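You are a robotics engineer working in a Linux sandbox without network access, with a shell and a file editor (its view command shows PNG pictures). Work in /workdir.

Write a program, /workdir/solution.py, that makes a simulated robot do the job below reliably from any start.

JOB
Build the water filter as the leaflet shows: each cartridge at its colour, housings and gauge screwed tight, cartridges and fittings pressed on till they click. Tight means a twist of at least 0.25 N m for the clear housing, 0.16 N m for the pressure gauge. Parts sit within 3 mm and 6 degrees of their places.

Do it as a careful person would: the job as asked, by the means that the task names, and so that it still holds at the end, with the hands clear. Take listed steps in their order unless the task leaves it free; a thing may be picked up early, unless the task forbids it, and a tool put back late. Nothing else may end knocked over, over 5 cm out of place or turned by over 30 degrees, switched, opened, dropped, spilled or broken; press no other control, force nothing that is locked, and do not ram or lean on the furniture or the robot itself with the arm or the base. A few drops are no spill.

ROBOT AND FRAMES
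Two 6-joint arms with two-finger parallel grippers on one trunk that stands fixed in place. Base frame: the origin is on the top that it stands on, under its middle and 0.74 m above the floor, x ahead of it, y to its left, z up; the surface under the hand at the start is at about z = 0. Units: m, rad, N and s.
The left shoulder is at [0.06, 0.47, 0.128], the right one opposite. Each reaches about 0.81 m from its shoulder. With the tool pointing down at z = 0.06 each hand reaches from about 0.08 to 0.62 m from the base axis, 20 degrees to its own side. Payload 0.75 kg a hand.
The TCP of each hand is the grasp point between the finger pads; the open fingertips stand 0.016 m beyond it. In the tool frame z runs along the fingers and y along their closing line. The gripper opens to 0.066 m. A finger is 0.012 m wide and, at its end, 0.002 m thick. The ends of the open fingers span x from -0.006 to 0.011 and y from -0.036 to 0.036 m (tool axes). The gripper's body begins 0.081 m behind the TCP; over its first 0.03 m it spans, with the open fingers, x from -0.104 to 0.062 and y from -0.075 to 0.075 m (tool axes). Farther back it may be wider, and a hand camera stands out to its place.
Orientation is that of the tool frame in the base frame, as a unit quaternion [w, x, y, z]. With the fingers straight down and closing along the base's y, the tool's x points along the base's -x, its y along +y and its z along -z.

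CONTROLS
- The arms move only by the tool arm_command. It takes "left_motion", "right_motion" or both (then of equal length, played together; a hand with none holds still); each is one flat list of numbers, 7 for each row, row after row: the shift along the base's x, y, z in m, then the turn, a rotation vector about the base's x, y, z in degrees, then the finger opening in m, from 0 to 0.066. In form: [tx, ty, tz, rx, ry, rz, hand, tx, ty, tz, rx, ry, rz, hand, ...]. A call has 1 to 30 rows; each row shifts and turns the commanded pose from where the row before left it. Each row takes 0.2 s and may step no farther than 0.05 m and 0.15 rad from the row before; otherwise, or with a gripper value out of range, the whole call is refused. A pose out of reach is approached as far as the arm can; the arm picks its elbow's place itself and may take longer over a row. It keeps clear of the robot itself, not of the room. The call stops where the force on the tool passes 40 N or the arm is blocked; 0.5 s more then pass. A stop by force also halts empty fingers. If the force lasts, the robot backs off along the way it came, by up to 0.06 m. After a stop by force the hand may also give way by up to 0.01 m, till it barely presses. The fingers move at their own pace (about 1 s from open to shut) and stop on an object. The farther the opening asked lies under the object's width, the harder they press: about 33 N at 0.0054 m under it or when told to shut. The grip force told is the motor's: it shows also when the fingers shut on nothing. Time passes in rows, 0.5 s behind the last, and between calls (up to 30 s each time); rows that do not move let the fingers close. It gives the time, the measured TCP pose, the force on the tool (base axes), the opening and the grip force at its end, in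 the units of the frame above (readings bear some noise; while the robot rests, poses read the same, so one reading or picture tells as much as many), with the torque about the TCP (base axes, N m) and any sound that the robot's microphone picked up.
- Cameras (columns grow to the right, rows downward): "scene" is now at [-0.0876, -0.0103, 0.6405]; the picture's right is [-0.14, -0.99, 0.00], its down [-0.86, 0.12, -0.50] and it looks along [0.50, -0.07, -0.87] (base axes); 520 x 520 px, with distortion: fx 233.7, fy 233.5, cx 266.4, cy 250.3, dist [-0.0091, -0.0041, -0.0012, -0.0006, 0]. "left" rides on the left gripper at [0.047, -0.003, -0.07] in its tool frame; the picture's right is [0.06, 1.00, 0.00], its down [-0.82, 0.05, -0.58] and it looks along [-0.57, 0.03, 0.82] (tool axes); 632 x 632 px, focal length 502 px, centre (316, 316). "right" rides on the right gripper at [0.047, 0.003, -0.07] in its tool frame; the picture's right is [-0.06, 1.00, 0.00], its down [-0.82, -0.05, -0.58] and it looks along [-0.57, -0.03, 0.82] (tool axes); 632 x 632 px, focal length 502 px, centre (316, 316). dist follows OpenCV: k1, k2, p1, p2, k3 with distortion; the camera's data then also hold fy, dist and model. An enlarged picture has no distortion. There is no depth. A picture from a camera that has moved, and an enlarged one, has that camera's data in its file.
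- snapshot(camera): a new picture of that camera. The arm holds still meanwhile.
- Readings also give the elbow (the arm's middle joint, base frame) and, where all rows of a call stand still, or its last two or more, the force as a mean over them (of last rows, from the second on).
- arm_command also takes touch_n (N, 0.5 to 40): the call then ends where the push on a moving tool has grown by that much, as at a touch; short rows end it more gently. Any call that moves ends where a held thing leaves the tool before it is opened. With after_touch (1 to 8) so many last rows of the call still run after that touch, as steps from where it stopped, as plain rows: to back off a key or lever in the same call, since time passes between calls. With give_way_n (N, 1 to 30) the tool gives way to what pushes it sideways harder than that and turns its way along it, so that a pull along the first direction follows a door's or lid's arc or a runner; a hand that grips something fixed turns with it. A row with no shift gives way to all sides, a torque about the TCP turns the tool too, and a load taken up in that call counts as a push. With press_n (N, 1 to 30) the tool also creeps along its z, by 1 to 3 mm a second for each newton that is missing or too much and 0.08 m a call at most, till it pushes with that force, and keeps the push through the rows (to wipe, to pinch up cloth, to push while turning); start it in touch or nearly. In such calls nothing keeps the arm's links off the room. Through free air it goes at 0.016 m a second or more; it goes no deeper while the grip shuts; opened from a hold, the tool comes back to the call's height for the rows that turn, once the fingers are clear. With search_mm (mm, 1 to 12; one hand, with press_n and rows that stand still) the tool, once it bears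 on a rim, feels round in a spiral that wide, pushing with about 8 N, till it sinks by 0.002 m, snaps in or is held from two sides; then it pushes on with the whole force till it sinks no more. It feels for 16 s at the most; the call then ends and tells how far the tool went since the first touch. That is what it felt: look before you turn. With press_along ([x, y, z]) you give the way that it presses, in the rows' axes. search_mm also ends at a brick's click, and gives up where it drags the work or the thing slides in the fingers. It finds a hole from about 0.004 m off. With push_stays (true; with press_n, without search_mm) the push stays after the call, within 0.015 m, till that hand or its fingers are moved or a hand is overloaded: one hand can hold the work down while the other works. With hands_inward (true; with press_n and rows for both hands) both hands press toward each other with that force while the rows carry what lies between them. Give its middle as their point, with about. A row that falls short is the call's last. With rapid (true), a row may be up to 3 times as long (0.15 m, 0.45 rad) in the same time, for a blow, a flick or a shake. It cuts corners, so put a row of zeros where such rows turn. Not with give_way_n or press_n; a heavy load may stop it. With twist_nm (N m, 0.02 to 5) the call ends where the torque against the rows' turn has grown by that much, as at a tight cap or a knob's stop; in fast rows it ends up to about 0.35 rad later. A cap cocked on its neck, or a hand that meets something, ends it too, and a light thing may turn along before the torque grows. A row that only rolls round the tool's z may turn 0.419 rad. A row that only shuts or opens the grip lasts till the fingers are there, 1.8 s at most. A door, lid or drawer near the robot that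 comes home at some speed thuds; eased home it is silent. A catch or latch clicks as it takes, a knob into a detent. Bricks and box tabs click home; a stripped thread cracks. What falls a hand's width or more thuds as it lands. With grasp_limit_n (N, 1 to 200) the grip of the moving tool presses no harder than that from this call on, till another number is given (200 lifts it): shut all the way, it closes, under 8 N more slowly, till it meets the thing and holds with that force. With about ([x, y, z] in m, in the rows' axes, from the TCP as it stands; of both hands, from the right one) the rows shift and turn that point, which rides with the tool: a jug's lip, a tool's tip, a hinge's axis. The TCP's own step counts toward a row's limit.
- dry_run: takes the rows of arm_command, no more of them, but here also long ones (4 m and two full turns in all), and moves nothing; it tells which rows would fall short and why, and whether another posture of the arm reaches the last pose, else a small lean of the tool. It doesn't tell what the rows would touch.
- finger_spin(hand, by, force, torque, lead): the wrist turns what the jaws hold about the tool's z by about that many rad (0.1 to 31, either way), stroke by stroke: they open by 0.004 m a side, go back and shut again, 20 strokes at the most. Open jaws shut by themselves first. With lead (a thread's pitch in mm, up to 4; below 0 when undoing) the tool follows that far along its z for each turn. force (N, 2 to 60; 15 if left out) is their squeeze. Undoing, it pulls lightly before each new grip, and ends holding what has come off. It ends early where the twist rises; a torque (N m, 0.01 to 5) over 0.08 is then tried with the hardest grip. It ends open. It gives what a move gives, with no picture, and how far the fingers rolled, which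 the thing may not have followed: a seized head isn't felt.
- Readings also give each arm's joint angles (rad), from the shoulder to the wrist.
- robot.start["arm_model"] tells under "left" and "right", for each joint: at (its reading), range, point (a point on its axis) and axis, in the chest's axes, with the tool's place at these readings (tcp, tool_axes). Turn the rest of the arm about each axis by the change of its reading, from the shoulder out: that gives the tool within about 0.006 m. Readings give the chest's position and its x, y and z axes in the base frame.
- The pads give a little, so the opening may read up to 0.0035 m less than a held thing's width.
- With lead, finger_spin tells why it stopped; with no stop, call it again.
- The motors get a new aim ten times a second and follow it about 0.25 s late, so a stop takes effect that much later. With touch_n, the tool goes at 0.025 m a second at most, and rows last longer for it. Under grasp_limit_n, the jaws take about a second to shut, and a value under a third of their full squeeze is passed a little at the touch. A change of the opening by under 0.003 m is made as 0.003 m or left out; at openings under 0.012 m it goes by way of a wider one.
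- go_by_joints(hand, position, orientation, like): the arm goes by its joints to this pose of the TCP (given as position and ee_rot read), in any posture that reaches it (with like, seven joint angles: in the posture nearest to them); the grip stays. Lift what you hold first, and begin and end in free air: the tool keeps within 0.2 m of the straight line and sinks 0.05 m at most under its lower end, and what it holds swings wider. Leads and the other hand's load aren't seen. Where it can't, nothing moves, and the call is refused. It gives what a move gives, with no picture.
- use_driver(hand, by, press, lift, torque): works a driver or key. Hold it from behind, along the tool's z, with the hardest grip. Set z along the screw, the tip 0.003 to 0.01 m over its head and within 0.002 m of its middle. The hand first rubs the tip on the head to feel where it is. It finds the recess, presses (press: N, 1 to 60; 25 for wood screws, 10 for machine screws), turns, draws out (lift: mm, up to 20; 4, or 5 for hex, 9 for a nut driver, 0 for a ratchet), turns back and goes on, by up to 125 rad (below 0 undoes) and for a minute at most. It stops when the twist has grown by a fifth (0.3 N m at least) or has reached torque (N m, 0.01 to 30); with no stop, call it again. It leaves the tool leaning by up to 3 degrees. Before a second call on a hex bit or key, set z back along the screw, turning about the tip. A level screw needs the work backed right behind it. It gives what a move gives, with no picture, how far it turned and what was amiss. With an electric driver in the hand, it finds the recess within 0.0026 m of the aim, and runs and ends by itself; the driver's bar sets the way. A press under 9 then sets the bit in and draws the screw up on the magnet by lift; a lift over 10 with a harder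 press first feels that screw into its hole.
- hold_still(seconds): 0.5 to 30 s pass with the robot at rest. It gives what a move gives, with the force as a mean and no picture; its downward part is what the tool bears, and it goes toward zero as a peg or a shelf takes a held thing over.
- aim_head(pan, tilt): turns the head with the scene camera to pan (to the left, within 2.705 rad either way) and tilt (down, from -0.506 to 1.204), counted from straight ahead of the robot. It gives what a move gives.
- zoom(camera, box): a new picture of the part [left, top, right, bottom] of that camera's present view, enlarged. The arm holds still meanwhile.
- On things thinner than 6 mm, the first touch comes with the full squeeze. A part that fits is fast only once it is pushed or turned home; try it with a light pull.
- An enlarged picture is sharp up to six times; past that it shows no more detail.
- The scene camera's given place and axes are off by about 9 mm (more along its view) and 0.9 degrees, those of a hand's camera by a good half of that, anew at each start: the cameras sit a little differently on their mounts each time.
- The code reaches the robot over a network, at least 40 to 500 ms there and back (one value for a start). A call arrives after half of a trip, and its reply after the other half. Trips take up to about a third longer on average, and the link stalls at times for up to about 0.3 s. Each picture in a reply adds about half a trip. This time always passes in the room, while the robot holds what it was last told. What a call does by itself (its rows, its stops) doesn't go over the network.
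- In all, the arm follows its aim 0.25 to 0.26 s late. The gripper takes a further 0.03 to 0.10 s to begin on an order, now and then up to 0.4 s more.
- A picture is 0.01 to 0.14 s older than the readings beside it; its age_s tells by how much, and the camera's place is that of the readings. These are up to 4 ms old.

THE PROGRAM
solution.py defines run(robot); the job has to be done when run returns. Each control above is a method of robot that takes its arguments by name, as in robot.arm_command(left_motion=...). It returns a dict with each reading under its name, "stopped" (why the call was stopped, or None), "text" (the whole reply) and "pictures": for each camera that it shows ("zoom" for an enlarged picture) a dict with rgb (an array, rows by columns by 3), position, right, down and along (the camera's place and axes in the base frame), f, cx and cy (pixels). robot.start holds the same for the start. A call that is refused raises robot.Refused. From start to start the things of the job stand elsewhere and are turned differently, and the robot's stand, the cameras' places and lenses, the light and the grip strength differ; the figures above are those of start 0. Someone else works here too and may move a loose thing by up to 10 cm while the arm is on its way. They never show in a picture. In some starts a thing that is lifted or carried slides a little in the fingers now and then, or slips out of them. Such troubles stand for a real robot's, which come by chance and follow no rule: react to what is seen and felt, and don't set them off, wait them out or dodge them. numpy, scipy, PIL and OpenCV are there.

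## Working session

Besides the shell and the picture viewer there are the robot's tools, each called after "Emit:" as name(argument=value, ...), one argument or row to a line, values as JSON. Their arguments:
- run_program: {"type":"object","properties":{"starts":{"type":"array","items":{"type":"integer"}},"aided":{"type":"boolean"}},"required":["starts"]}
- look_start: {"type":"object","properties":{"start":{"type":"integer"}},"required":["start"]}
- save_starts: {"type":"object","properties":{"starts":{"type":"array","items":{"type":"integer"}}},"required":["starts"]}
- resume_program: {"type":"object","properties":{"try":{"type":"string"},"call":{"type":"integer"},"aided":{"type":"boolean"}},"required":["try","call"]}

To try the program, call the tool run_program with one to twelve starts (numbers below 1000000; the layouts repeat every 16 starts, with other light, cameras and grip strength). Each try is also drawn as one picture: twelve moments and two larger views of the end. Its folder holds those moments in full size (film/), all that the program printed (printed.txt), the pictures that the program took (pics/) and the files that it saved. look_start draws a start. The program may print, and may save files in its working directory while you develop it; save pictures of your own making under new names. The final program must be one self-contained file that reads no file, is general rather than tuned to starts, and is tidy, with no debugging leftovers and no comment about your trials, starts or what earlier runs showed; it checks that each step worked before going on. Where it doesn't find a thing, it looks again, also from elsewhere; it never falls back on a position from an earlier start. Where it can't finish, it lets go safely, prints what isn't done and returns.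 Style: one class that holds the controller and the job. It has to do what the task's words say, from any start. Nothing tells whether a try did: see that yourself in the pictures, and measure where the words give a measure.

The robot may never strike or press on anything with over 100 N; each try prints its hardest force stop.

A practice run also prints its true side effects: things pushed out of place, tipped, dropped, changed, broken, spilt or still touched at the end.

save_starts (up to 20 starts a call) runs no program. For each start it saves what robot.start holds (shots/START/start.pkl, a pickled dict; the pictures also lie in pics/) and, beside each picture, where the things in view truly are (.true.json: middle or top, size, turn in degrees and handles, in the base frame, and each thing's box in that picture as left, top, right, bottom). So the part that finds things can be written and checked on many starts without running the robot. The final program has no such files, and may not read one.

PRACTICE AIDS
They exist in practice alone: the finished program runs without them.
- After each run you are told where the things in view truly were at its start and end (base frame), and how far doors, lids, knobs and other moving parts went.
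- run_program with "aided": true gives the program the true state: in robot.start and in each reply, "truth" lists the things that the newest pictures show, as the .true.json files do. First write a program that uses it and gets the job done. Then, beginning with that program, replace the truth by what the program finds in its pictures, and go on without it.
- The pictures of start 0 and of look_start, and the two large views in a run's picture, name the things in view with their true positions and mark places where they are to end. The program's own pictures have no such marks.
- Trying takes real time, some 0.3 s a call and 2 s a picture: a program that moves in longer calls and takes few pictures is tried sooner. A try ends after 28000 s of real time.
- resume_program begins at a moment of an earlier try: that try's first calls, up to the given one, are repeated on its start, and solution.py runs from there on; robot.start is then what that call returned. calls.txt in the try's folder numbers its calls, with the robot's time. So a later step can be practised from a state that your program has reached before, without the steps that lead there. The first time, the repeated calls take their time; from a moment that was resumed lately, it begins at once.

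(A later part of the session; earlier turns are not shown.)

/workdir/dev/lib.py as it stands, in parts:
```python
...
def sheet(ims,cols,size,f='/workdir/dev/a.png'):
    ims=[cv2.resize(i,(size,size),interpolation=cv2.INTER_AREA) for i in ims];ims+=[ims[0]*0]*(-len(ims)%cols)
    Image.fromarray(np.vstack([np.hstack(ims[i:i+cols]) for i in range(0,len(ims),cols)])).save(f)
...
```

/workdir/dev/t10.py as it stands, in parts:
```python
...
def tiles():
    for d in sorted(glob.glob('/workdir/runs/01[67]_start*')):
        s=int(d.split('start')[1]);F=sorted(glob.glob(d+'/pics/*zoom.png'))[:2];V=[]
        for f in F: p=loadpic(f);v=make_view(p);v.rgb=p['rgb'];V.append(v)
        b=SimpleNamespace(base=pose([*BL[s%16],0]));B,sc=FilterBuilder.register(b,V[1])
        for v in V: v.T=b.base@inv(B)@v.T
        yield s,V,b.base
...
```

```bash
cd /workdir && cat src/e_seeing.py dev/harness.py dev/lib.py dev/t10.py dev/test.py dev/t3.py dev/t7.py
```

```text
    # ------------------------------------------------------------ seeing

    @staticmethod
    def camera_pose(arm, view, errors):
        """Where a hand's camera truly was, given the errors of the joints, its mount and the arm's stand."""
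        true = SimpleNamespace(side=arm.side, stand=nudged(arm.told.stand, errors[2]))
        return forward(true, view.joints + errors[0]) @ nudged(view.mount, errors[1])

    def hand_view(self, arm, picture):
        view = make_view(picture)
        view.joints, view.mount = inverse(arm.told, self.read(arm)), inv(self.read(arm)) @ view.T
        for side in (-1, 1):
            points = finger_points(self.width(arm), side)
            pixels = project(view, points[points[:, 2] > -0.045], nudged(view.mount, arm.errors[1]))
            hull = cv2.convexHull(pixels.clip(-3000, 3000).astype('i4'))
            cv2.fillConvexPoly(view.open, hull, 0)
            cv2.polylines(view.open, [hull], True, 0, int(view.f / 35))
        view.T = self.camera_pose(arm, view, arm.errors)
        return view

    def register(self, view):
        """Where the base shows in a view whose camera is only roughly placed, and how well it does."""
        T, _ = search(view, BASE, self.base, [0.05, 0.05, 0, 0, 0, 0.1])
        T = refine(view, BASE, T, [0.02] * 3 + [0.05] * 3, widths=(14, 10, 6, 4, 2))
        return T, edge_score(view, edges_of(view, BASE, T), T, 1)

    def adjust(self, arm, views):
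        """Fits an arm's errors so that all its views show the base at one place; gives the worst misfit."""
        spreads = np.array([[0.02, 0.01, 0.01, 0.04, 0.04, 0.04], [0.005] * 3 + [0.008] * 3,
                            [0.02, 0.02, 0.005, 0.005, 0.005, 0.03]])

        def misfits(errors):
            return [misfit(view, view.matches, self.base, self.camera_pose(arm, view, errors)) for view in views]

        x = (arm.errors / spreads).ravel()
        for scale in (20, 0.7):
            x = least_squares(lambda x: np.concatenate([x, *misfits(x.reshape(3, 6) * spreads)]),
                              x, loss='soft_l1', f_scale=scale, max_nfev=15).x
        arm.errors = x.reshape(3, 6) * spreads
        arm.stand = nudged(arm.told.stand, arm.errors[2])
        for view in views:
            view.T = self.camera_pose(arm, view, arm.errors)
        return max(np.median(abs(m)) for m in misfits(arm.errors))


import pickle, time, traceback
np.set_printoptions(precision=4, suppress=True, linewidth=150)
class Recorder:
    def __init__(s, robot): s._r = robot; s.log = []; s.start = robot.start; s.Refused = robot.Refused; s.log.append(('start', {}, s.pack(robot.start)))
    def pack(s, r):
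        d = dict(r); d['pictures'] = {c: dict(p, rgb=cv2.imencode('.png', p['rgb'])[1]) for c, p in r.get('pictures', {}).items()}; return d
    def __getattr__(s, name):
        def f(**kw):
            try: r = getattr(s._r, name)(**kw)
            except s.Refused as e: s.log.append((name, kw, str(e))); raise
            s.log.append((name, kw, s.pack(r))); return r
        return f
_run = run
def run(robot):
    rec = Recorder(robot); t = time.process_time()
    try: _run(rec)
    except Exception: print(traceback.format_exc()[-700:])
    finally: pickle.dump(rec.log, open('log.pkl', 'wb')); print('cpu %.0f' % (time.process_time() - t))
import sys,glob,pickle,time,re;sys.path.insert(0,'/workdir/dev')
exec(''.join(open(f).read() for f in sorted(glob.glob('/workdir/src/*.py'))))
from PIL import Image
np.set_printoptions(precision=4,suppress=True,linewidth=170)
def unpack(r):
    if isinstance(r,str): return r
    d=dict(r);d['pictures']={c:dict(p,rgb=cv2.imdecode(p['rgb'],1)) for c,p in r['pictures'].items()};return d
def load(run): return pickle.load(open(glob.glob(f'/workdir/runs/{run}/log.pkl')[0],'rb'))
def readpose(d,h): return pose(d[h+'_position'],Rotation.from_quat(np.roll(d[h+'_ee_rot'],-1)).as_matrix())
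def shots(run):
    st={};out=[]
    for i,(name,kw,r) in enumerate(load(run)):
        if isinstance(r,str): continue
        st.update(r)
        if name in('snapshot','zoom'):
            p=list(unpack(r)['pictures'].values())[0];h=kw['camera']
            out.append(SimpleNamespace(i=i,name=name,h=h,pic=p,truth=r.get('truth'),st=dict(st),read=readpose(st,h) if h!='scene' else None))
    return out
def dots(im,px,col=(255,0,255),k=1,r=1):
    for u in px: cv2.circle(im,tuple(((u+.5)*k).clip(-9999,9999).astype(int).tolist()),r,col,-1)
def draw(im,view,m,T,col=(255,0,255),others=None,k=1,r=1): dots(im,project(view,place(T,edges_of(view,m,T,others)[0])),col,k,r)
def sheet(ims,cols,size,f='/workdir/dev/a.png'):
    ims=[cv2.resize(i,(size,size),interpolation=cv2.INTER_AREA) for i in ims];ims+=[ims[0]*0]*(-len(ims)%cols)
    Image.fromarray(np.vstack([np.hstack(ims[i:i+cols]) for i in range(0,len(ims),cols)])).save(f)
def label(im,t): cv2.putText(im,t,(4,22),0,.75,(255,255,0),2);return im
def attach(P,shape):
    d=np.stack([abs(gap_to_shape(P,shape[j:j+1])) for j in range(len(shape))],1);j=d.argmin(1);s=shape[j]
    ax=s[:,3:6]-s[:,:3];t=((P-s[:,:3])*ax).sum(1)/(ax*ax).sum(1);u=P-s[:,:3]-t[:,None]*ax;r=norm(u,axis=1)
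    return j,t,u/r[:,None],(s[:,8]>0)&(abs(r-s[:,8])<1e-4),d.min(1)<1e-4
def rebuild(at,shape):
    j,t,u,bore,on=at;s=shape[j];r=np.where(bore,s[:,8],s[:,6]+t*(s[:,7]-s[:,6]))
    return s[:,:3]+t[:,None]*(s[:,3:6]-s[:,:3])+r[:,None]*u
from t7 import *
from util import loadpic
TR={}
for l in open('/workdir/dev/tab.txt'):
    if l.startswith('=='): cur=TR.setdefault(int(l.split()[1]),[]);continue
    m=re.match(r'\s+(.*?) \[(.*?),(.*?),.*?\] (\S+)',l);cur.append(dict(name=m[1],centre=[float(m[2]),float(m[3])],yaw=float(m[4])))
TR[14].append(dict(name='blue knob',centre=[.529,-.302],yaw=0))
BL={0:(.365,-.05),1:(.315,0),2:(.315,0),3:(.315,0),4:(.365,-.05),5:(.315,-.05),6:(.265,0),7:(.365,0),8:(.365,0),10:(.315,0),13:(.365,-.05),14:(.315,0)}
def tiles():
    for d in sorted(glob.glob('/workdir/runs/01[67]_start*')):
        s=int(d.split('start')[1]);F=sorted(glob.glob(d+'/pics/*zoom.png'))[:2];V=[]
        for f in F: p=loadpic(f);v=make_view(p);v.rgb=p['rgb'];V.append(v)
        b=SimpleNamespace(base=pose([*BL[s%16],0]));B,sc=FilterBuilder.register(b,V[1])
        for v in V: v.T=b.base@inv(B)@v.T
        yield s,V,b.base
if __name__=='__main__':
  kinds=sys.argv[1:] or list(PARTS);R={k:[] for k in kinds};tt=0
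  for s,V,B in tiles():
    for k in kinds:
        t=time.time();F=[f for v in V for f in spot(v,PARTS[k],(0,.68,-.55,.52),.012*(k=='ring'))];tt+=time.time()-t
        F=[f for f in F if gap_to_box(f[0][:3,3],B,PLATE)[0]>.01]
        tr=[truepose(t)[1] for t in TR[s%16] if NAME.get(t['name'])==k];good=[];used=set()
        for T in tr:
            c=[(f[1],i) for i,f in enumerate(F) if norm(f[0][:2,3]-T[:2,3])<.02];used|={i for _,i in c}
            if c:
                sc,i=max(c);e=norm(F[i][0][:2,3]-T[:2,3])*1000;dy=abs(np.degrees(wrap(heading(F[i][0][:3,0])-heading(T[:3,0]))))
                good.append((sc,e,0 if PARTS[k].round else dy))
            else: good.append((-1,0,0))
        bad=max([(f[1],*f[0][:2,3]) for i,f in enumerate(F) if i not in used],default=(-1,0,0))
        if good: g=min(good);R[k].append(f"{s}:{g[0]:.2f}/{bad[0]:.2f}"+(f"@{bad[1]:.2f},{bad[2]:.2f}" if bad[0]>g[0]-.15 else '')+(f" e{max(x[1] for x in good):.0f}" if max(x[1] for x in good)>7 else '')+(f" yaw{g[2]:.0f}" if g[2]>12 else ''))
  for k in kinds: print(k,' '.join(R[k]).replace('0.','.'))
  print('time per start',tt/13)
def run(robot):
    b=FilterBuilder(robot)
    park=lambda h:tool_pose([.24,-.5*SIDE[h],.27],0)
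    for h in SIDE:
        T=b.tool(h);b.move(h,shifted(T,Z*max(0,.26-T[2,3])),park(h))
    b.call('aim_head',pan=0.,tilt=1.05)
    v=make_view(b.call('snapshot',camera='scene')['pictures']['scene'])
    P=nudged(np.eye(4),grid(np.arange(.1,.6,.01),np.arange(-.3,.3,.01),[0],[0],[0],rad(np.arange(-30,31,6))))
    B,sc=search(v,BASE,P[colour_score(v,BASE,P).argmax()],[.02,.02,0,0,0,.08]);c=B[:3,3]+.04*Z
    (l,_),(r,_),(_,t),(_,bt)=project(v,np.array([[.2,.56,0],[.2,-.56,0],[.68,0,.1],[0,0,0]]));w=bt-t;tr=[]
    for x in(l,r-w): tr+=b.call('zoom',camera='scene',box=[float(v) for v in(x,t,x+w,bt)])['truth']
    u=project(v,c)[0];b.call('zoom',camera='scene',box=[float(v) for v in(*(u-70),*(u+70))])
    def look(h,tg,yaw,tilt,z):
        R=tool_pose(tg,bearing(h,tg)+rad(yaw),rad(tilt))[:3,:3];a=R@[-.57,0,.82];o=R@[.047,0,-.07]
        G=pose(tg-(tg[2]-o[2]-z)/a[2]*a-o,R)
        if stretch(h,G)>.595 or np.hypot(*G[:2,3])<.17 or norm((G[:3,3]-SHOULDER[h])[:2])<.2 or G[0,3]>.45 or G[0,3]<.1: return
        b.move(h,G);b.wait(h,2);return b.call('snapshot',camera=h)
    for h in SIDE:
        for dy,yaw,tilt,z in[(0,0,0,.26),(.05,-65,0,.21),(.05,-40,20,.2),(0,0,25,.2),(.05,45,15,.22),(.07,80,0,.21),(.1,10,-22,.22),(.15,125,0,.21),(.15,-120,0,.21)]:
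            look(h,c+[0,-dy*SIDE[h],0],yaw,tilt,z)
        seen=set()
        for t in tr:
            p=np.array(t['centre'])
            if t['name'] in seen or not re.search('cartridge$|gauge|knob|wheel|elbow|seal|housing|spout',t['name']) or 'valve' in t['name'] or (p[1]>.06)!=(h=='left'): continue
            seen.add(t['name'])
            for yaw,tilt in[(0,0),(0,-15),(70,0),(-70,0),(180,0)]:
                r=look(h,p,yaw,tilt,.19)
                if r:
                    if 'ZOOM' in globals(): b.call('zoom',camera=h,box=[166,166,466,466])
                    break
        b.move(h,shifted(b.tool(h),.03*Z),park(h))
import re
ZOOM=1
from lib import *
def fake(run):
    st=unpack(load(run)[0][2]);b=FilterBuilder(SimpleNamespace(start=st));b.A={a.hand:a for a in b.arms};return b
def calib(run,base,verbose=False):
    b=fake(run);b.base=pose([*base,0]);S=shots(run)
    for a in b.arms:
        V=[]
        for k,s in enumerate(S):
            if s.h!=a.hand or s.name=='zoom' or (k+1<len(S) and S[k+1].name=='zoom'): continue
            b.reading=s.st;v=b.hand_view(a,s.pic);v.rgb=s.pic['rgb'];T,sc=b.register(v)
            v.matches=match(v,BASE,T,2);V.append(v)
            if len(V)<2: b.adjust(a,V)
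        b.adjust(a,V)
        for v in V: v.matches=match(v,BASE,b.base,2)
        w=b.adjust(a,V);a.V=V
        if verbose: print(a.hand[0],round(w,2),np.degrees(a.errors[0]).round(1),*[np.r_[e[:3]*1000,np.degrees(e[3:])].round(1) for e in a.errors[1:]])
    return b
BS={24:(.365,0),26:(.315,0),29:(.365,-.05),30:(.315,0),38:(.265,0)}
def calibrated(s):
    b=fake(f'017_start{s}');b.base=pose([*BS[s],0])
    for a,e in zip(b.arms,pickle.load(open('/workdir/dev/cal17.pkl','rb'))[s]): a.errors=e;a.stand=nudged(a.told.stand,e[2])
    return b
if __name__=='__main__':
  out={}
  for s,base in BS.items():
    t=time.time();b=calib(f'017_start{s}',base,1);print(s,'t',round(time.time()-t))
    out[s]=[a.errors for a in b.arms]
  pickle.dump(out,open('/workdir/dev/cal17.pkl','wb'))
from t3 import *
NAME={'pressure gauge':'gauge','blue knob':'knob','yellow month wheel':'wheel','inlet elbow':'elbow','red seal ring':'ring','clear housing':'housing','swan neck spout':'spout'}
NAME.update({c+' cartridge':c+' cartridge' for c in('white','black','green')})
def truepose(t):
    k=NAME[t['name']];R=about_z(rad(t['yaw']+(180 if k=='elbow' else 0)));off={'elbow':.0075,'spout':.0255}.get(k,0)
    return k,pose(np.array([*t['centre'][:2],.012 if k=='ring' else 0])-R[:,0]*off,R)
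def partviews(kinds=None,which=('zoom','snapshot')):
    for s in BS:
        b=calibrated(s)
        for sh in shots(f'017_start{s}'):
            if sh.h=='scene' or sh.name not in which: continue
            b.reading=sh.st;v=None
            for t in sh.truth:
                if t['name'] not in NAME: continue
                k,T=truepose(t)
                if kinds and k not in kinds: continue
                if v is None: v=b.hand_view(b.A[sh.h],sh.pic);v.rgb=sh.pic['rgb']
                P=place(T,PARTS[k].shape[:,:6].reshape(-1,3))
                if pick(v,v.open,project(v,P))[1].all() and norm(T[:3,3]-v.T[:3,3])<.4: yield s,v,k,T
def crop(v,m,T,size=300,col=(255,0,255),r=1,others=None):
    u=project(v,place(T,edges_of(v,m,T)[0]));c=(u.min(0)+u.max(0))/2;w=(u.max(0)-u.min(0)).max()/2+10;k=size/2/w
    im=cv2.warpAffine(v.rgb,np.array([[k,0,(w-c[0]+.5)*k-.5],[0,k,(w-c[1]+.5)*k-.5]]),(size,size),flags=cv2.INTER_CUBIC);im=(255*(im/255)**.7).astype('u1')
    for p in (u-c+w+.5)*k: cv2.circle(im,tuple(p.astype(int).tolist()),r,col,-1)
    return im
if __name__=='__main__':
    ims={}
    for s,v,k,T in partviews(which=('zoom',)):
        if len(ims.setdefault(k,[]))<2: ims[k].append(crop(v,PARTS[k],T,320))
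    sheet([i for k in ims for i in ims[k]],5,320)
```

```bash
cd /workdir && cat dev/tab.txt | head -150; cat dev/util.py; ls runs shots | head -120
```

```text
== 0 [0.3648, 0.2021, 0.2231] [0.3383, -0.1008, 0.2227] [-0.141, 1.047] [-0.0876 -0.0103  0.6405] 233.7 502.1 502.1
    black cartridge [0.246, 0.097, 0.044] -93.0 [0.036, 0.036, 0.088]
    blue knob [0.492, -0.335, 0.014] -11.0 [0.034, 0.034, 0.027]
    clear housing [0.238, -0.279, 0.064] -127.0 [0.055, 0.055, 0.128]
    clear housing [0.384, -0.32, 0.064] -69.0 [0.055, 0.055, 0.128]
    clear housing [0.516, -0.246, 0.064] 97.0 [0.055, 0.055, 0.128]
    filter base [0.365, -0.05, 0.035] -90.0 [0.38, 0.14, 0.069]
    green cartridge [0.456, 0.182, 0.044] 101.0 [0.036, 0.036, 0.088]
    inlet elbow [0.174, 0.29, 0.018] 120.0 [0.04, 0.025, 0.036]
    pressure gauge [0.354, 0.334, 0.017] -21.0 [0.04, 0.04, 0.034]
    red seal ring [0.487, 0.001, 0.015] -79.0 [0.057, 0.057, 0.006]
    red seal ring [0.501, -0.07, 0.015] -79.0 [0.057, 0.057, 0.006]
    red seal ring [0.514, -0.141, 0.015] -79.0 [0.057, 0.057, 0.006]
    ring rest [0.501, -0.07, 0.006] -79.0 [0.22, 0.038, 0.012]
    swan neck spout [0.294, -0.445, 0.07] 174.0 [0.083, 0.032, 0.141]
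    white cartridge [0.298, 0.215, 0.044] 166.0 [0.036, 0.036, 0.088]
    yellow month wheel [0.174, 0.22, 0.007] -121.0 [0.03, 0.03, 0.013]
== 1 [0.3494, 0.2793, 0.275] [0.39, -0.6214, 0.2099] [-0.103, 1.014] [-0.0848 -0.0078  0.6429] 245.7 502.1 502.1
    black cartridge [0.164, 0.109, 0.044] -165.0 
    blue knob [0.126, -0.218, 0.014] 171.0 
    clear housing [0.225, -0.388, 0.064] -47.0 
    clear housing [0.237, -0.268, 0.064] -133.0 
    clear housing [0.454, -0.22, 0.064] 11.0 
    green cartridge [0.385, 0.249, 0.044] 101.0 
    inlet elbow [0.085, 0.193, 0.018] 46.0 
    pressure gauge [0.367, 0.37, 0.017] 90.0 
    red seal ring [0.475, 0.054, 0.015] -75.0 
    red seal ring [0.494, -0.015, 0.015] -75.0 
    red seal ring [0.513, -0.085, 0.015] -75.0 
    scrap tray [0.405, -0.64, 0.011] -90.0 
    swan neck spout [0.452, -0.369, 0.07] 27.0 
    valve cartridge [0.305, -0.67, 0.03] -90.0 
    white cartridge [0.212, 0.302, 0.044] 68.0 
    yellow month wheel [0.325, 0.267, 0.007] 88.0 
== 2 [0.3033, 0.1804, 0.2442] [0.3407, -0.0914, 0.2225] [0.04, 1.1] [-0.091   0.0028  0.6368] 227.7 502.1 502.1
    black cartridge [0.095, 0.18, 0.044] -46.0 
    blue knob [0.375, -0.394, 0.014] 100.0 
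    clear housing [0.116, -0.274, 0.064] 18.0 
    clear housing [0.295, -0.295, 0.064] -19.0 
    clear housing [0.438, -0.252, 0.064] 136.0 
    filter base [0.315, 0.0, 0.035] -90.0 [0.38, 0.14, 0.069]
    green cartridge [0.31, 0.26, 0.044] -154.0 
    inlet elbow [0.394, 0.263, 0.018] 179.0 
    pressure gauge [0.422, 0.429, 0.017] -165.0 
    red seal ring [0.449, -0.014, 0.015] -78.0 
    red seal ring [0.464, -0.084, 0.015] -78.0 
    red seal ring [0.479, -0.155, 0.015] -78.0 
    ring rest [0.464, -0.084, 0.006] -78.0 [0.22, 0.038, 0.012]
    swan neck spout [0.085, -0.098, 0.07] 148.0 
    white cartridge [0.213, 0.296, 0.044] 139.0 
    yellow month wheel [0.132, 0.044, 0.007] 42.0 
== 3 [0.388, 0.3512, 0.2714] [0.3954, -0.4709, 0.2033] [-0.042, 1.037] [-0.0863 -0.0031  0.6412] 273.3 502.1 502.1
    black cartridge [0.19, 0.16, 0.044] -118.0 
    blue knob [0.118, 0.036, 0.014] 105.0 
    clear housing [0.223, -0.364, 0.064] 161.0 
    clear housing [0.256, -0.252, 0.064] -148.0 
    clear housing [0.501, -0.202, 0.064] -30.0 
    foot flange [0.305, -0.58, 0.006] -90.0 
    green cartridge [0.435, 0.226, 0.044] -99.0 
    inlet elbow [0.247, 0.423, 0.018] 104.0 
    pressure gauge [0.283, 0.326, 0.017] 55.0 
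    red seal ring [0.481, 0.057, 0.015] -75.0 
    red seal ring [0.5, -0.013, 0.015] -75.0 
    red seal ring [0.519, -0.082, 0.015] -75.0 
    scrap tray [0.405, -0.64, 0.011] -90.0 
    swan neck spout [0.112, -0.166, 0.07] 138.0 
    white cartridge [0.353, 0.248, 0.044] -25.0 
    yellow month wheel [0.177, 0.234, 0.007] 157.0 
== 4 [0.3308, 0.3022, 0.2245] [0.3458, -0.0697, 0.2218] [-0.017, 0.906] [-0.0769 -0.0015  0.6515] 247.5 502.1 502.1
    black cartridge [0.256, 0.207, 0.044] -44.0 
    blue knob [0.425, -0.465, 0.014] -32.0 
    clear housing [0.207, -0.241, 0.064] -25.0 
    clear housing [0.26, -0.343, 0.064] -61.0 
    clear housing [0.498, -0.248, 0.064] -87.0 
    filter base [0.365, -0.05, 0.035] -90.0 [0.38, 0.14, 0.069]
    green cartridge [0.445, 0.196, 0.044] 124.0 
    inlet elbow [0.207, 0.397, 0.018] -48.0 
    pressure gauge [0.479, 0.384, 0.017] -106.0 
    red seal ring [0.531, -0.156, 0.015] -93.0 
    red seal ring [0.536, -0.084, 0.015] -93.0 
    red seal ring [0.54, -0.013, 0.015] -93.0 
    ring rest [0.536, -0.084, 0.006] -93.0 [0.22, 0.038, 0.012]
    swan neck spout [0.393, -0.311, 0.07] 117.0 
    white cartridge [0.331, 0.273, 0.044] -148.0 
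    yellow month wheel [0.185, 0.296, 0.007] -155.0 
== 5 [0.3327, 0.2537, 0.2848] [0.3466, -0.0654, 0.2484] [-0.096, 1.025] [-0.0855 -0.0073  0.6422] 284.9 502.1 502.1
    black cartridge [0.148, 0.065, 0.044] 117.0 
    blue knob [0.348, -0.445, 0.014] 109.0 
    clear housing [0.145, -0.328, 0.064] -67.0 
    clear housing [0.168, -0.224, 0.064] 137.0 
    clear housing [0.296, -0.302, 0.064] 119.0 
    filter base [0.315, -0.05, 0.035] -90.0 [0.38, 0.14, 0.069]
    green cartridge [0.388, 0.203, 0.044] -13.0 
    inlet elbow [0.285, 0.336, 0.018] 44.0 
    pressure gauge [0.425, 0.392, 0.017] -137.0 
    red seal ring [0.474, -0.182, 0.015] -97.0 
    red seal ring [0.482, -0.11, 0.015] -97.0 
    red seal ring [0.491, -0.039, 0.015] -97.0 
    ring rest [0.482, -0.11, 0.006] -97.0 [0.22, 0.038, 0.012]
    swan neck spout [0.55, -0.307, 0.07] -6.0 
    white cartridge [0.282, 0.247, 0.044] -64.0 
    yellow month wheel [0.165, 0.281, 0.007] -91.0 
== 6 [0.3065, 0.2854, 0.3124] [0.3957, -0.4695, 0.2034] [-0.005, 1.021] [-8.500e-02 -4.000e-04  6.423e-01] 260.0 502.1 502.1
    black cartridge [0.089, 0.335, 0.044] 94.0 
    blue knob [0.212, -0.464, 0.014] -13.0 
    clear housing [0.039, -0.102, 0.064] -45.0 
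    clear housing [0.176, -0.282, 0.064] -113.0 
    clear housing [0.371, -0.254, 0.064] 32.0 
    foot flange [0.255, -0.58, 0.006] -90.0 
    green cartridge [0.393, 0.15, 0.044] -103.0 
    inlet elbow [0.087, 0.207, 0.018] 96.0 
    pressure gauge [0.314, 0.341, 0.017] -64.0 
    red seal ring [0.394, -0.123, 0.015] -105.0 
    red seal ring [0.412, -0.053, 0.015] -105.0 
    red seal ring [0.431, 0.017, 0.015] -105.0 
    scrap tray [0.355, -0.64, 0.011] -90.0 
    swan neck spout [0.485, -0.295, 0.07] -150.0 
    white cartridge [0.299, 0.266, 0.044] -119.0 
    yellow month wheel [0.185, 0.424, 0.007] -115.0 
== 7 [0.3374, 0.2456, 0.224] [0.2843, -0.0515, 0.2686] [-0.084, 0.96] [-0.0809 -0.0066  0.6471] 254.7 502.1 502.1
    black cartridge [0.194, 0.232, 0.044] 80.0 
    blue knob [0.276, -0.377, 0.014] -57.0 
    clear housing [0.067, -0.17, 0.064] -167.0 
    clear housing [0.282, -0.254, 0.064] -178.0 
    clear housing [0.571, -0.271, 0.064] 163.0 
    filter base [0.365, 0.0, 0.035] -90.0 [0.38, 0.14, 0.069]
    green cartridge [0.447, 0.228, 0.044] -76.0 
    inlet elbow [0.196, -0.065, 0.018] -77.0 
    leaflet [0.629, 0.32, 0.133] -90.0 
    pressure gauge [0.452, 0.368, 0.017] -48.0 
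    red seal ring [0.482, -0.101, 0.015] -90.0 
    red seal ring [0.482, -0.029, 0.015] -90.0 
    red seal ring [0.482, 0.043, 0.015] -90.0 
    swan neck spout [0.18, -0.258, 0.07] 66.0 
    white cartridge [0.386, 0.256, 0.044] 96.0 
    yellow month wheel [0.31, 0.304, 0.007] 106.0 
== 8 [0.354, 0.2769, 0.2706] [0.285, -0.0467, 0.247] [-0.07, 0.916] [-0.0778 -0.0057  0.6506] 239.9 502.1 502.1
    black cartridge [0.147, 0.099, 0.044] 134.0 
    blue knob [0.252, -0.125, 0.014] 103.0 
    clear housing [0.171, -0.351, 0.064] -7.0 
    clear housing [0.309, -0.286, 0.064] -81.0 
    clear housing [0.396, -0.286, 0.064] -94.0 
    filter base [0.365, 0.0, 0.035] -90.0 [0.38, 0.14, 0.069]
    green cartridge [0.372, 0.279, 0.044] -161.0 
    inlet elbow [0.231, 0.198, 0.018] 12.0 
    pressure gauge [0.413, 0.352, 0.017] 85.0 
    red seal ring [0.489, 0.043, 0.015] -89.0 
    red seal ring [0.491, -0.029, 0.015] -89.0 
    red seal ring [0.493, -0.101, 0.015] -89.0 
    ring rest [0.491, -0.029, 0.006] -89.0 [0.22, 0.038, 0.012]
import json,pickle,glob,os,re
import numpy as np, cv2
from PIL import Image
from scipy.spatial.transform import Rotation as Rot
np.set_printoptions(precision=4,suppress=True,linewidth=170)
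def loadpic(f):
    j=json.load(open(f[:-4]+'.json')); j={k:(np.array(v) if isinstance(v,list) else v) for k,v in j.items()}
    j['rgb']=np.array(Image.open(f).convert('RGB')); return j
def q2R(q): return Rot.from_quat([q[1],q[2],q[3],q[0]]).as_matrix()
def camR(p): 
    M=np.c_[p['right'],p['down'],p['along']]; u,_,v=np.linalg.svd(M); return u@v
def hit(p,uv,z):
    d=camR(p)@np.array([(uv[0]-p['cx'])/p['f'],(uv[1]-p['cy'])/p['f'],1]); o=p['position']
    return o+d*(z-o[2])/d[2]
runs:
002_start1
003_start4
004_start4
005_start4
006_start14
006_start4
007_start4
008_start4
009_start4
010_start2
010_start4
010_start9
011_start4
012_start4
013_start4
014_start4
015_start4
016_start16
016_start17
016_start18
016_start19
016_start20
016_start21
016_start22
016_start23
017_start24
017_start26
017_start29
017_start30
017_start38

shots:
0
1
10
11
12
13
14
15
2
3
4
5
6
7
8
9
```

View /workdir/start0/pics/000_scene.png

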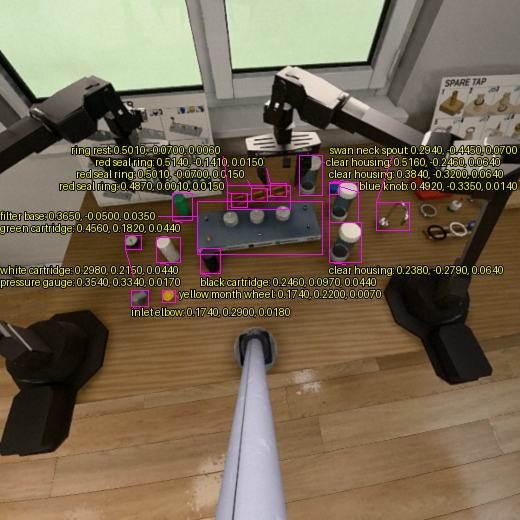

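```bash
cd /workdir && sed -n 150,300p dev/tab.txt | awk '{printf "%s |", $0; if ($1=="==") printf "\n"}' | sed 's/  */ /g; s/clear housing/H/g; s/red seal ring/R/g; s/cartridge//g' ; echo; cat > dev/t12.py <<'E'
from t10 import *
ims=[]
for s,V,B in tiles():
    if s in (17,22,29): ims+=[v.rgb for v in V]; print(s,V[0].rgb.shape,V[0].f)
sheet(ims,2,520)
E
cd dev && python t12.py; cat ../runs/017_start24/calls.txt | head -12; sed -n 1,3p ../runs/017_start24/printed.txt
```

```text
 ring rest [0.491, -0.029, 0.006] -89.0 [0.22, 0.038, 0.012] | swan neck spout [0.329, -0.421, 0.07] -170.0 | white  [0.295, 0.228, 0.044] -104.0 | yellow month wheel [0.48, 0.451, 0.007] -94.0 |== 9 [0.302, 0.1825, 0.2471] [0.3367, -0.1059, 0.2225] [-0.075, 0.925] [-0.0783 -0.0061 0.65 ] 268.4 502.1 502.1 |
 black  [0.121, 0.038, 0.044] 140.0 | blue knob [0.221, -0.052, 0.014] 113.0 | H [0.114, -0.312, 0.064] 28.0 | H [0.235, -0.257, 0.064] 157.0 | H [0.397, -0.314, 0.064] 159.0 | filter base [0.365, -0.05, 0.035] -90.0 [0.38, 0.14, 0.069] | green  [0.415, 0.29, 0.044] 49.0 | inlet elbow [0.176, 0.322, 0.018] 107.0 | pressure gauge [0.344, 0.331, 0.017] 131.0 | R [0.486, 0.029, 0.015] -89.0 | R [0.487, -0.043, 0.015] -89.0 | R [0.488, -0.115, 0.015] -89.0 | ring rest [0.487, -0.043, 0.006] -89.0 [0.22, 0.038, 0.012] | swan neck spout [0.632, -0.164, 0.07] -23.0 | white  [0.342, 0.193, 0.044] 75.0 | yellow month wheel [0.245, 0.048, 0.007] -1.0 |== 10 [0.3506, 0.2931, 0.2801] [0.3473, -0.0624, 0.2221] [-0.066, 1.035] [-0.0862 -0.0049 0.6413] 288.8 502.1 502.1 |
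 black  [0.077, 0.156, 0.044] 178.0 | blue knob [0.366, -0.295, 0.014] -75.0 | H [0.176, -0.162, 0.064] 84.0 | H [0.246, -0.26, 0.064] -87.0 | H [0.535, -0.191, 0.064] 59.0 | filter base [0.315, 0.0, 0.035] -90.0 [0.38, 0.14, 0.069] | green  [0.404, 0.271, 0.044] -146.0 | inlet elbow [0.427, 0.19, 0.018] -95.0 | pressure gauge [0.379, 0.474, 0.017] 121.0 | R [0.447, -0.105, 0.015] -91.0 | R [0.448, -0.033, 0.015] -91.0 | R [0.449, 0.039, 0.015] -91.0 | ring rest [0.448, -0.033, 0.006] -91.0 [0.22, 0.038, 0.012] | swan neck spout [0.259, -0.398, 0.07] 123.0 | white  [0.214, 0.275, 0.044] 139.0 | yellow month wheel [0.142, 0.113, 0.007] 175.0 |== 11 [0.3963, 0.3512, 0.2535] [0.3803, -0.6406, 0.2149] [0.007, 0.929] [-7.840e-02 5.000e-04 6.497e-01] 225.1 502.1 502.1 |
 black  [0.14, 0.141, 0.044] -6.0 | blue knob [0.309, -0.444, 0.014] 18.0 | H [0.209, -0.325, 0.064] -99.0 | H [0.414, -0.325, 0.064] -124.0 | H [0.524, -0.224, 0.064] -164.0 | foot flange [0.355, -0.63, 0.006] -90.0 | green  [0.429, 0.205, 0.044] -105.0 | inlet elbow [0.37, 0.363, 0.018] -85.0 | pressure gauge [0.374, 0.274, 0.017] -60.0 | R [0.524, -0.133, 0.015] -91.0 | R [0.525, -0.061, 0.015] -91.0 | R [0.527, 0.011, 0.015] -91.0 | swan neck spout [0.166, -0.061, 0.07] -138.0 | valve  [0.355, -0.72, 0.03] -90.0 | white  [0.289, 0.22, 0.044] -16.0 | yellow month wheel [0.158, 0.356, 0.007] 166.0 |== 12 [0.2689, 0.2304, 0.316] [0.3757, -0.649, 0.2123] [-0.173, 0.981] [-0.0832 -0.0134 0.6455] 236.5 502.1 502.1 |
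 black  [0.15, 0.136, 0.044] 47.0 | blue knob [0.318, -0.422, 0.014] -120.0 | H [0.229, -0.266, 0.064] 130.0 | H [0.342, -0.303, 0.064] -97.0 | H [0.553, -0.323, 0.064] 13.0 | foot flange [0.355, -0.63, 0.006] -90.0 | green  [0.391, 0.194, 0.044] -81.0 | inlet elbow [0.151, 0.305, 0.018] -141.0 | pressure gauge [0.355, 0.397, 0.017] 89.0 | R [0.519, -0.155, 0.015] -93.0 | R [0.523, -0.083, 0.015] -93.0 | R [0.526, -0.011, 0.015] -93.0 | swan neck spout [0.32, -0.509, 0.07] -67.0 | valve  [0.355, -0.72, 0.03] -90.0 | white  [0.357, 0.257, 0.044] -96.0 | yellow month wheel [0.363, 0.311, 0.007] 11.0 |== 13 [0.3047, 0.1794, 0.2775] [0.3435, -0.0809, 0.222] [-0.162, 1.1] [-0.092 -0.0112 0.6368] 244.1 502.1 502.1 |
 black  [0.199, 0.177, 0.044] -84.0 | H [0.053, -0.312, 0.064] 51.0 | H [0.313, -0.368, 0.064] 96.0 | H [0.442, -0.326, 0.064] 118.0 | filter base [0.365, -0.05, 0.035] -90.0 [0.38, 0.14, 0.069] | green  [0.481, 0.064, 0.044] -64.0 | inlet elbow [0.157, 0.1, 0.018] 145.0 | leaflet [0.629, 0.27, 0.133] -90.0 | pressure gauge [0.475, 0.343, 0.017] -119.0 | R [0.533, -0.167, 0.015] -91.0 | R [0.533, -0.095, 0.015] -91.0 | R [0.534, -0.023, 0.015] -91.0 | ring rest [0.533, -0.095, 0.006] -91.0 [0.22, 0.038, 0.012] | swan neck spout [0.193, -0.317, 0.07] -158.0 | white  [0.408, 0.244, 0.044] 131.0 | yellow month wheel [0.21, 0.317, 0.007] -14.0 |== 14 [0.2961, 0.2957, 0.3515] [0.2888, 0.0015, 0.2216] [-0.059, 0.983] [-0.0822 -0.0046 0.6454] 255.7 502.1 502.1 |
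 black  [0.244, 0.251, 0.044] -84.0 | H [0.167, -0.204, 0.064] -90.0 | H [0.347, -0.286, 0.064] -145.0 | H [0.543, -0.156, 0.064] 155.0 | filter base [0.315, 0.0, 0.035] -90.0 [0.38, 0.14, 0.069] | green  [0.432, 0.179, 0.044] 41.0 | inlet elbow [0.128, 0.298, 0.018] 92.0 | leaflet [0.579, 0.32, 0.133] -90.0 | pressure gauge [0.404, 0.336, 0.017] 57.0 | R [0.441, -0.087, 0.015] -91.0 | R [0.443, -0.015, 0.015] -91.0 | R [0.444, 0.057, 0.015] -91.0 | ring rest [0.443, -0.015, 0.006] -91.0 [0.22, 0.038, 0.012] | swan neck spout [0.429, -0.417, 0.07] -33.0 | white  [0.318, 0.282, 0.044] -96.0 | yellow month wheel [0.257, 0.396, 0.007] -46.0 |== 15 [0.3752, 0.3359, 0.2509] [0.3519, -0.0335, 0.2213] [-0.058, 0.967] [-0.0808 -0.0045 0.646 ] 258.5 502.1 502.1 |
 black  [0.244, 0.232, 0.044] 153.0 | blue knob [0.057, -0.213, 0.014] -71.0 | H [0.25, -0.254, 0.064] 26.0 | H [0.413, -0.287, 0.064] 34.0 | H [0.55, -0.2, 0.064] -35.0 | filter base [0.365, 0.0, 0.035] -90.0 [0.38, 0.14, 0.069] | green  [0.476, 0.229, 0.044] 59.0 | inlet elbow [0.138, 0.329, 0.018] 121.0 | leaflet [0.629, 0.32, 0.133] -90.0 | pressure gauge [0.343, 0.418, 0.017] 158.0 | R [0.479, -0.051, 0.015] -91.0 | R [0.481, 0.021, 0.015] -91.0 | R [0.482, 0.093, 0.015] -91.0 | ring rest [0.481, 0.021, 0.006] -91.0 [0.22, 0.038, 0.012] | white  [0.408, 0.28, 0.044] 84.0 | yellow month wheel [0.13, 0.048, 0.007] -39.0 |
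17 (520, 520, 3) 590.2
22 (520, 520, 3) 590.1
29 (520, 520, 3) 589.8
1 2.9 s arm_command
2 7.8 s arm_command
3 9.0 s aim_head
4 9.2 s snapshot
5 9.8 s zoom
6 10.0 s zoom
7 10.3 s zoom
8 13.6 s arm_command
9 14.6 s arm_command
10 14.9 s snapshot
11 18.3 s arm_command
12 19.4 s arm_command
cpu 1
```

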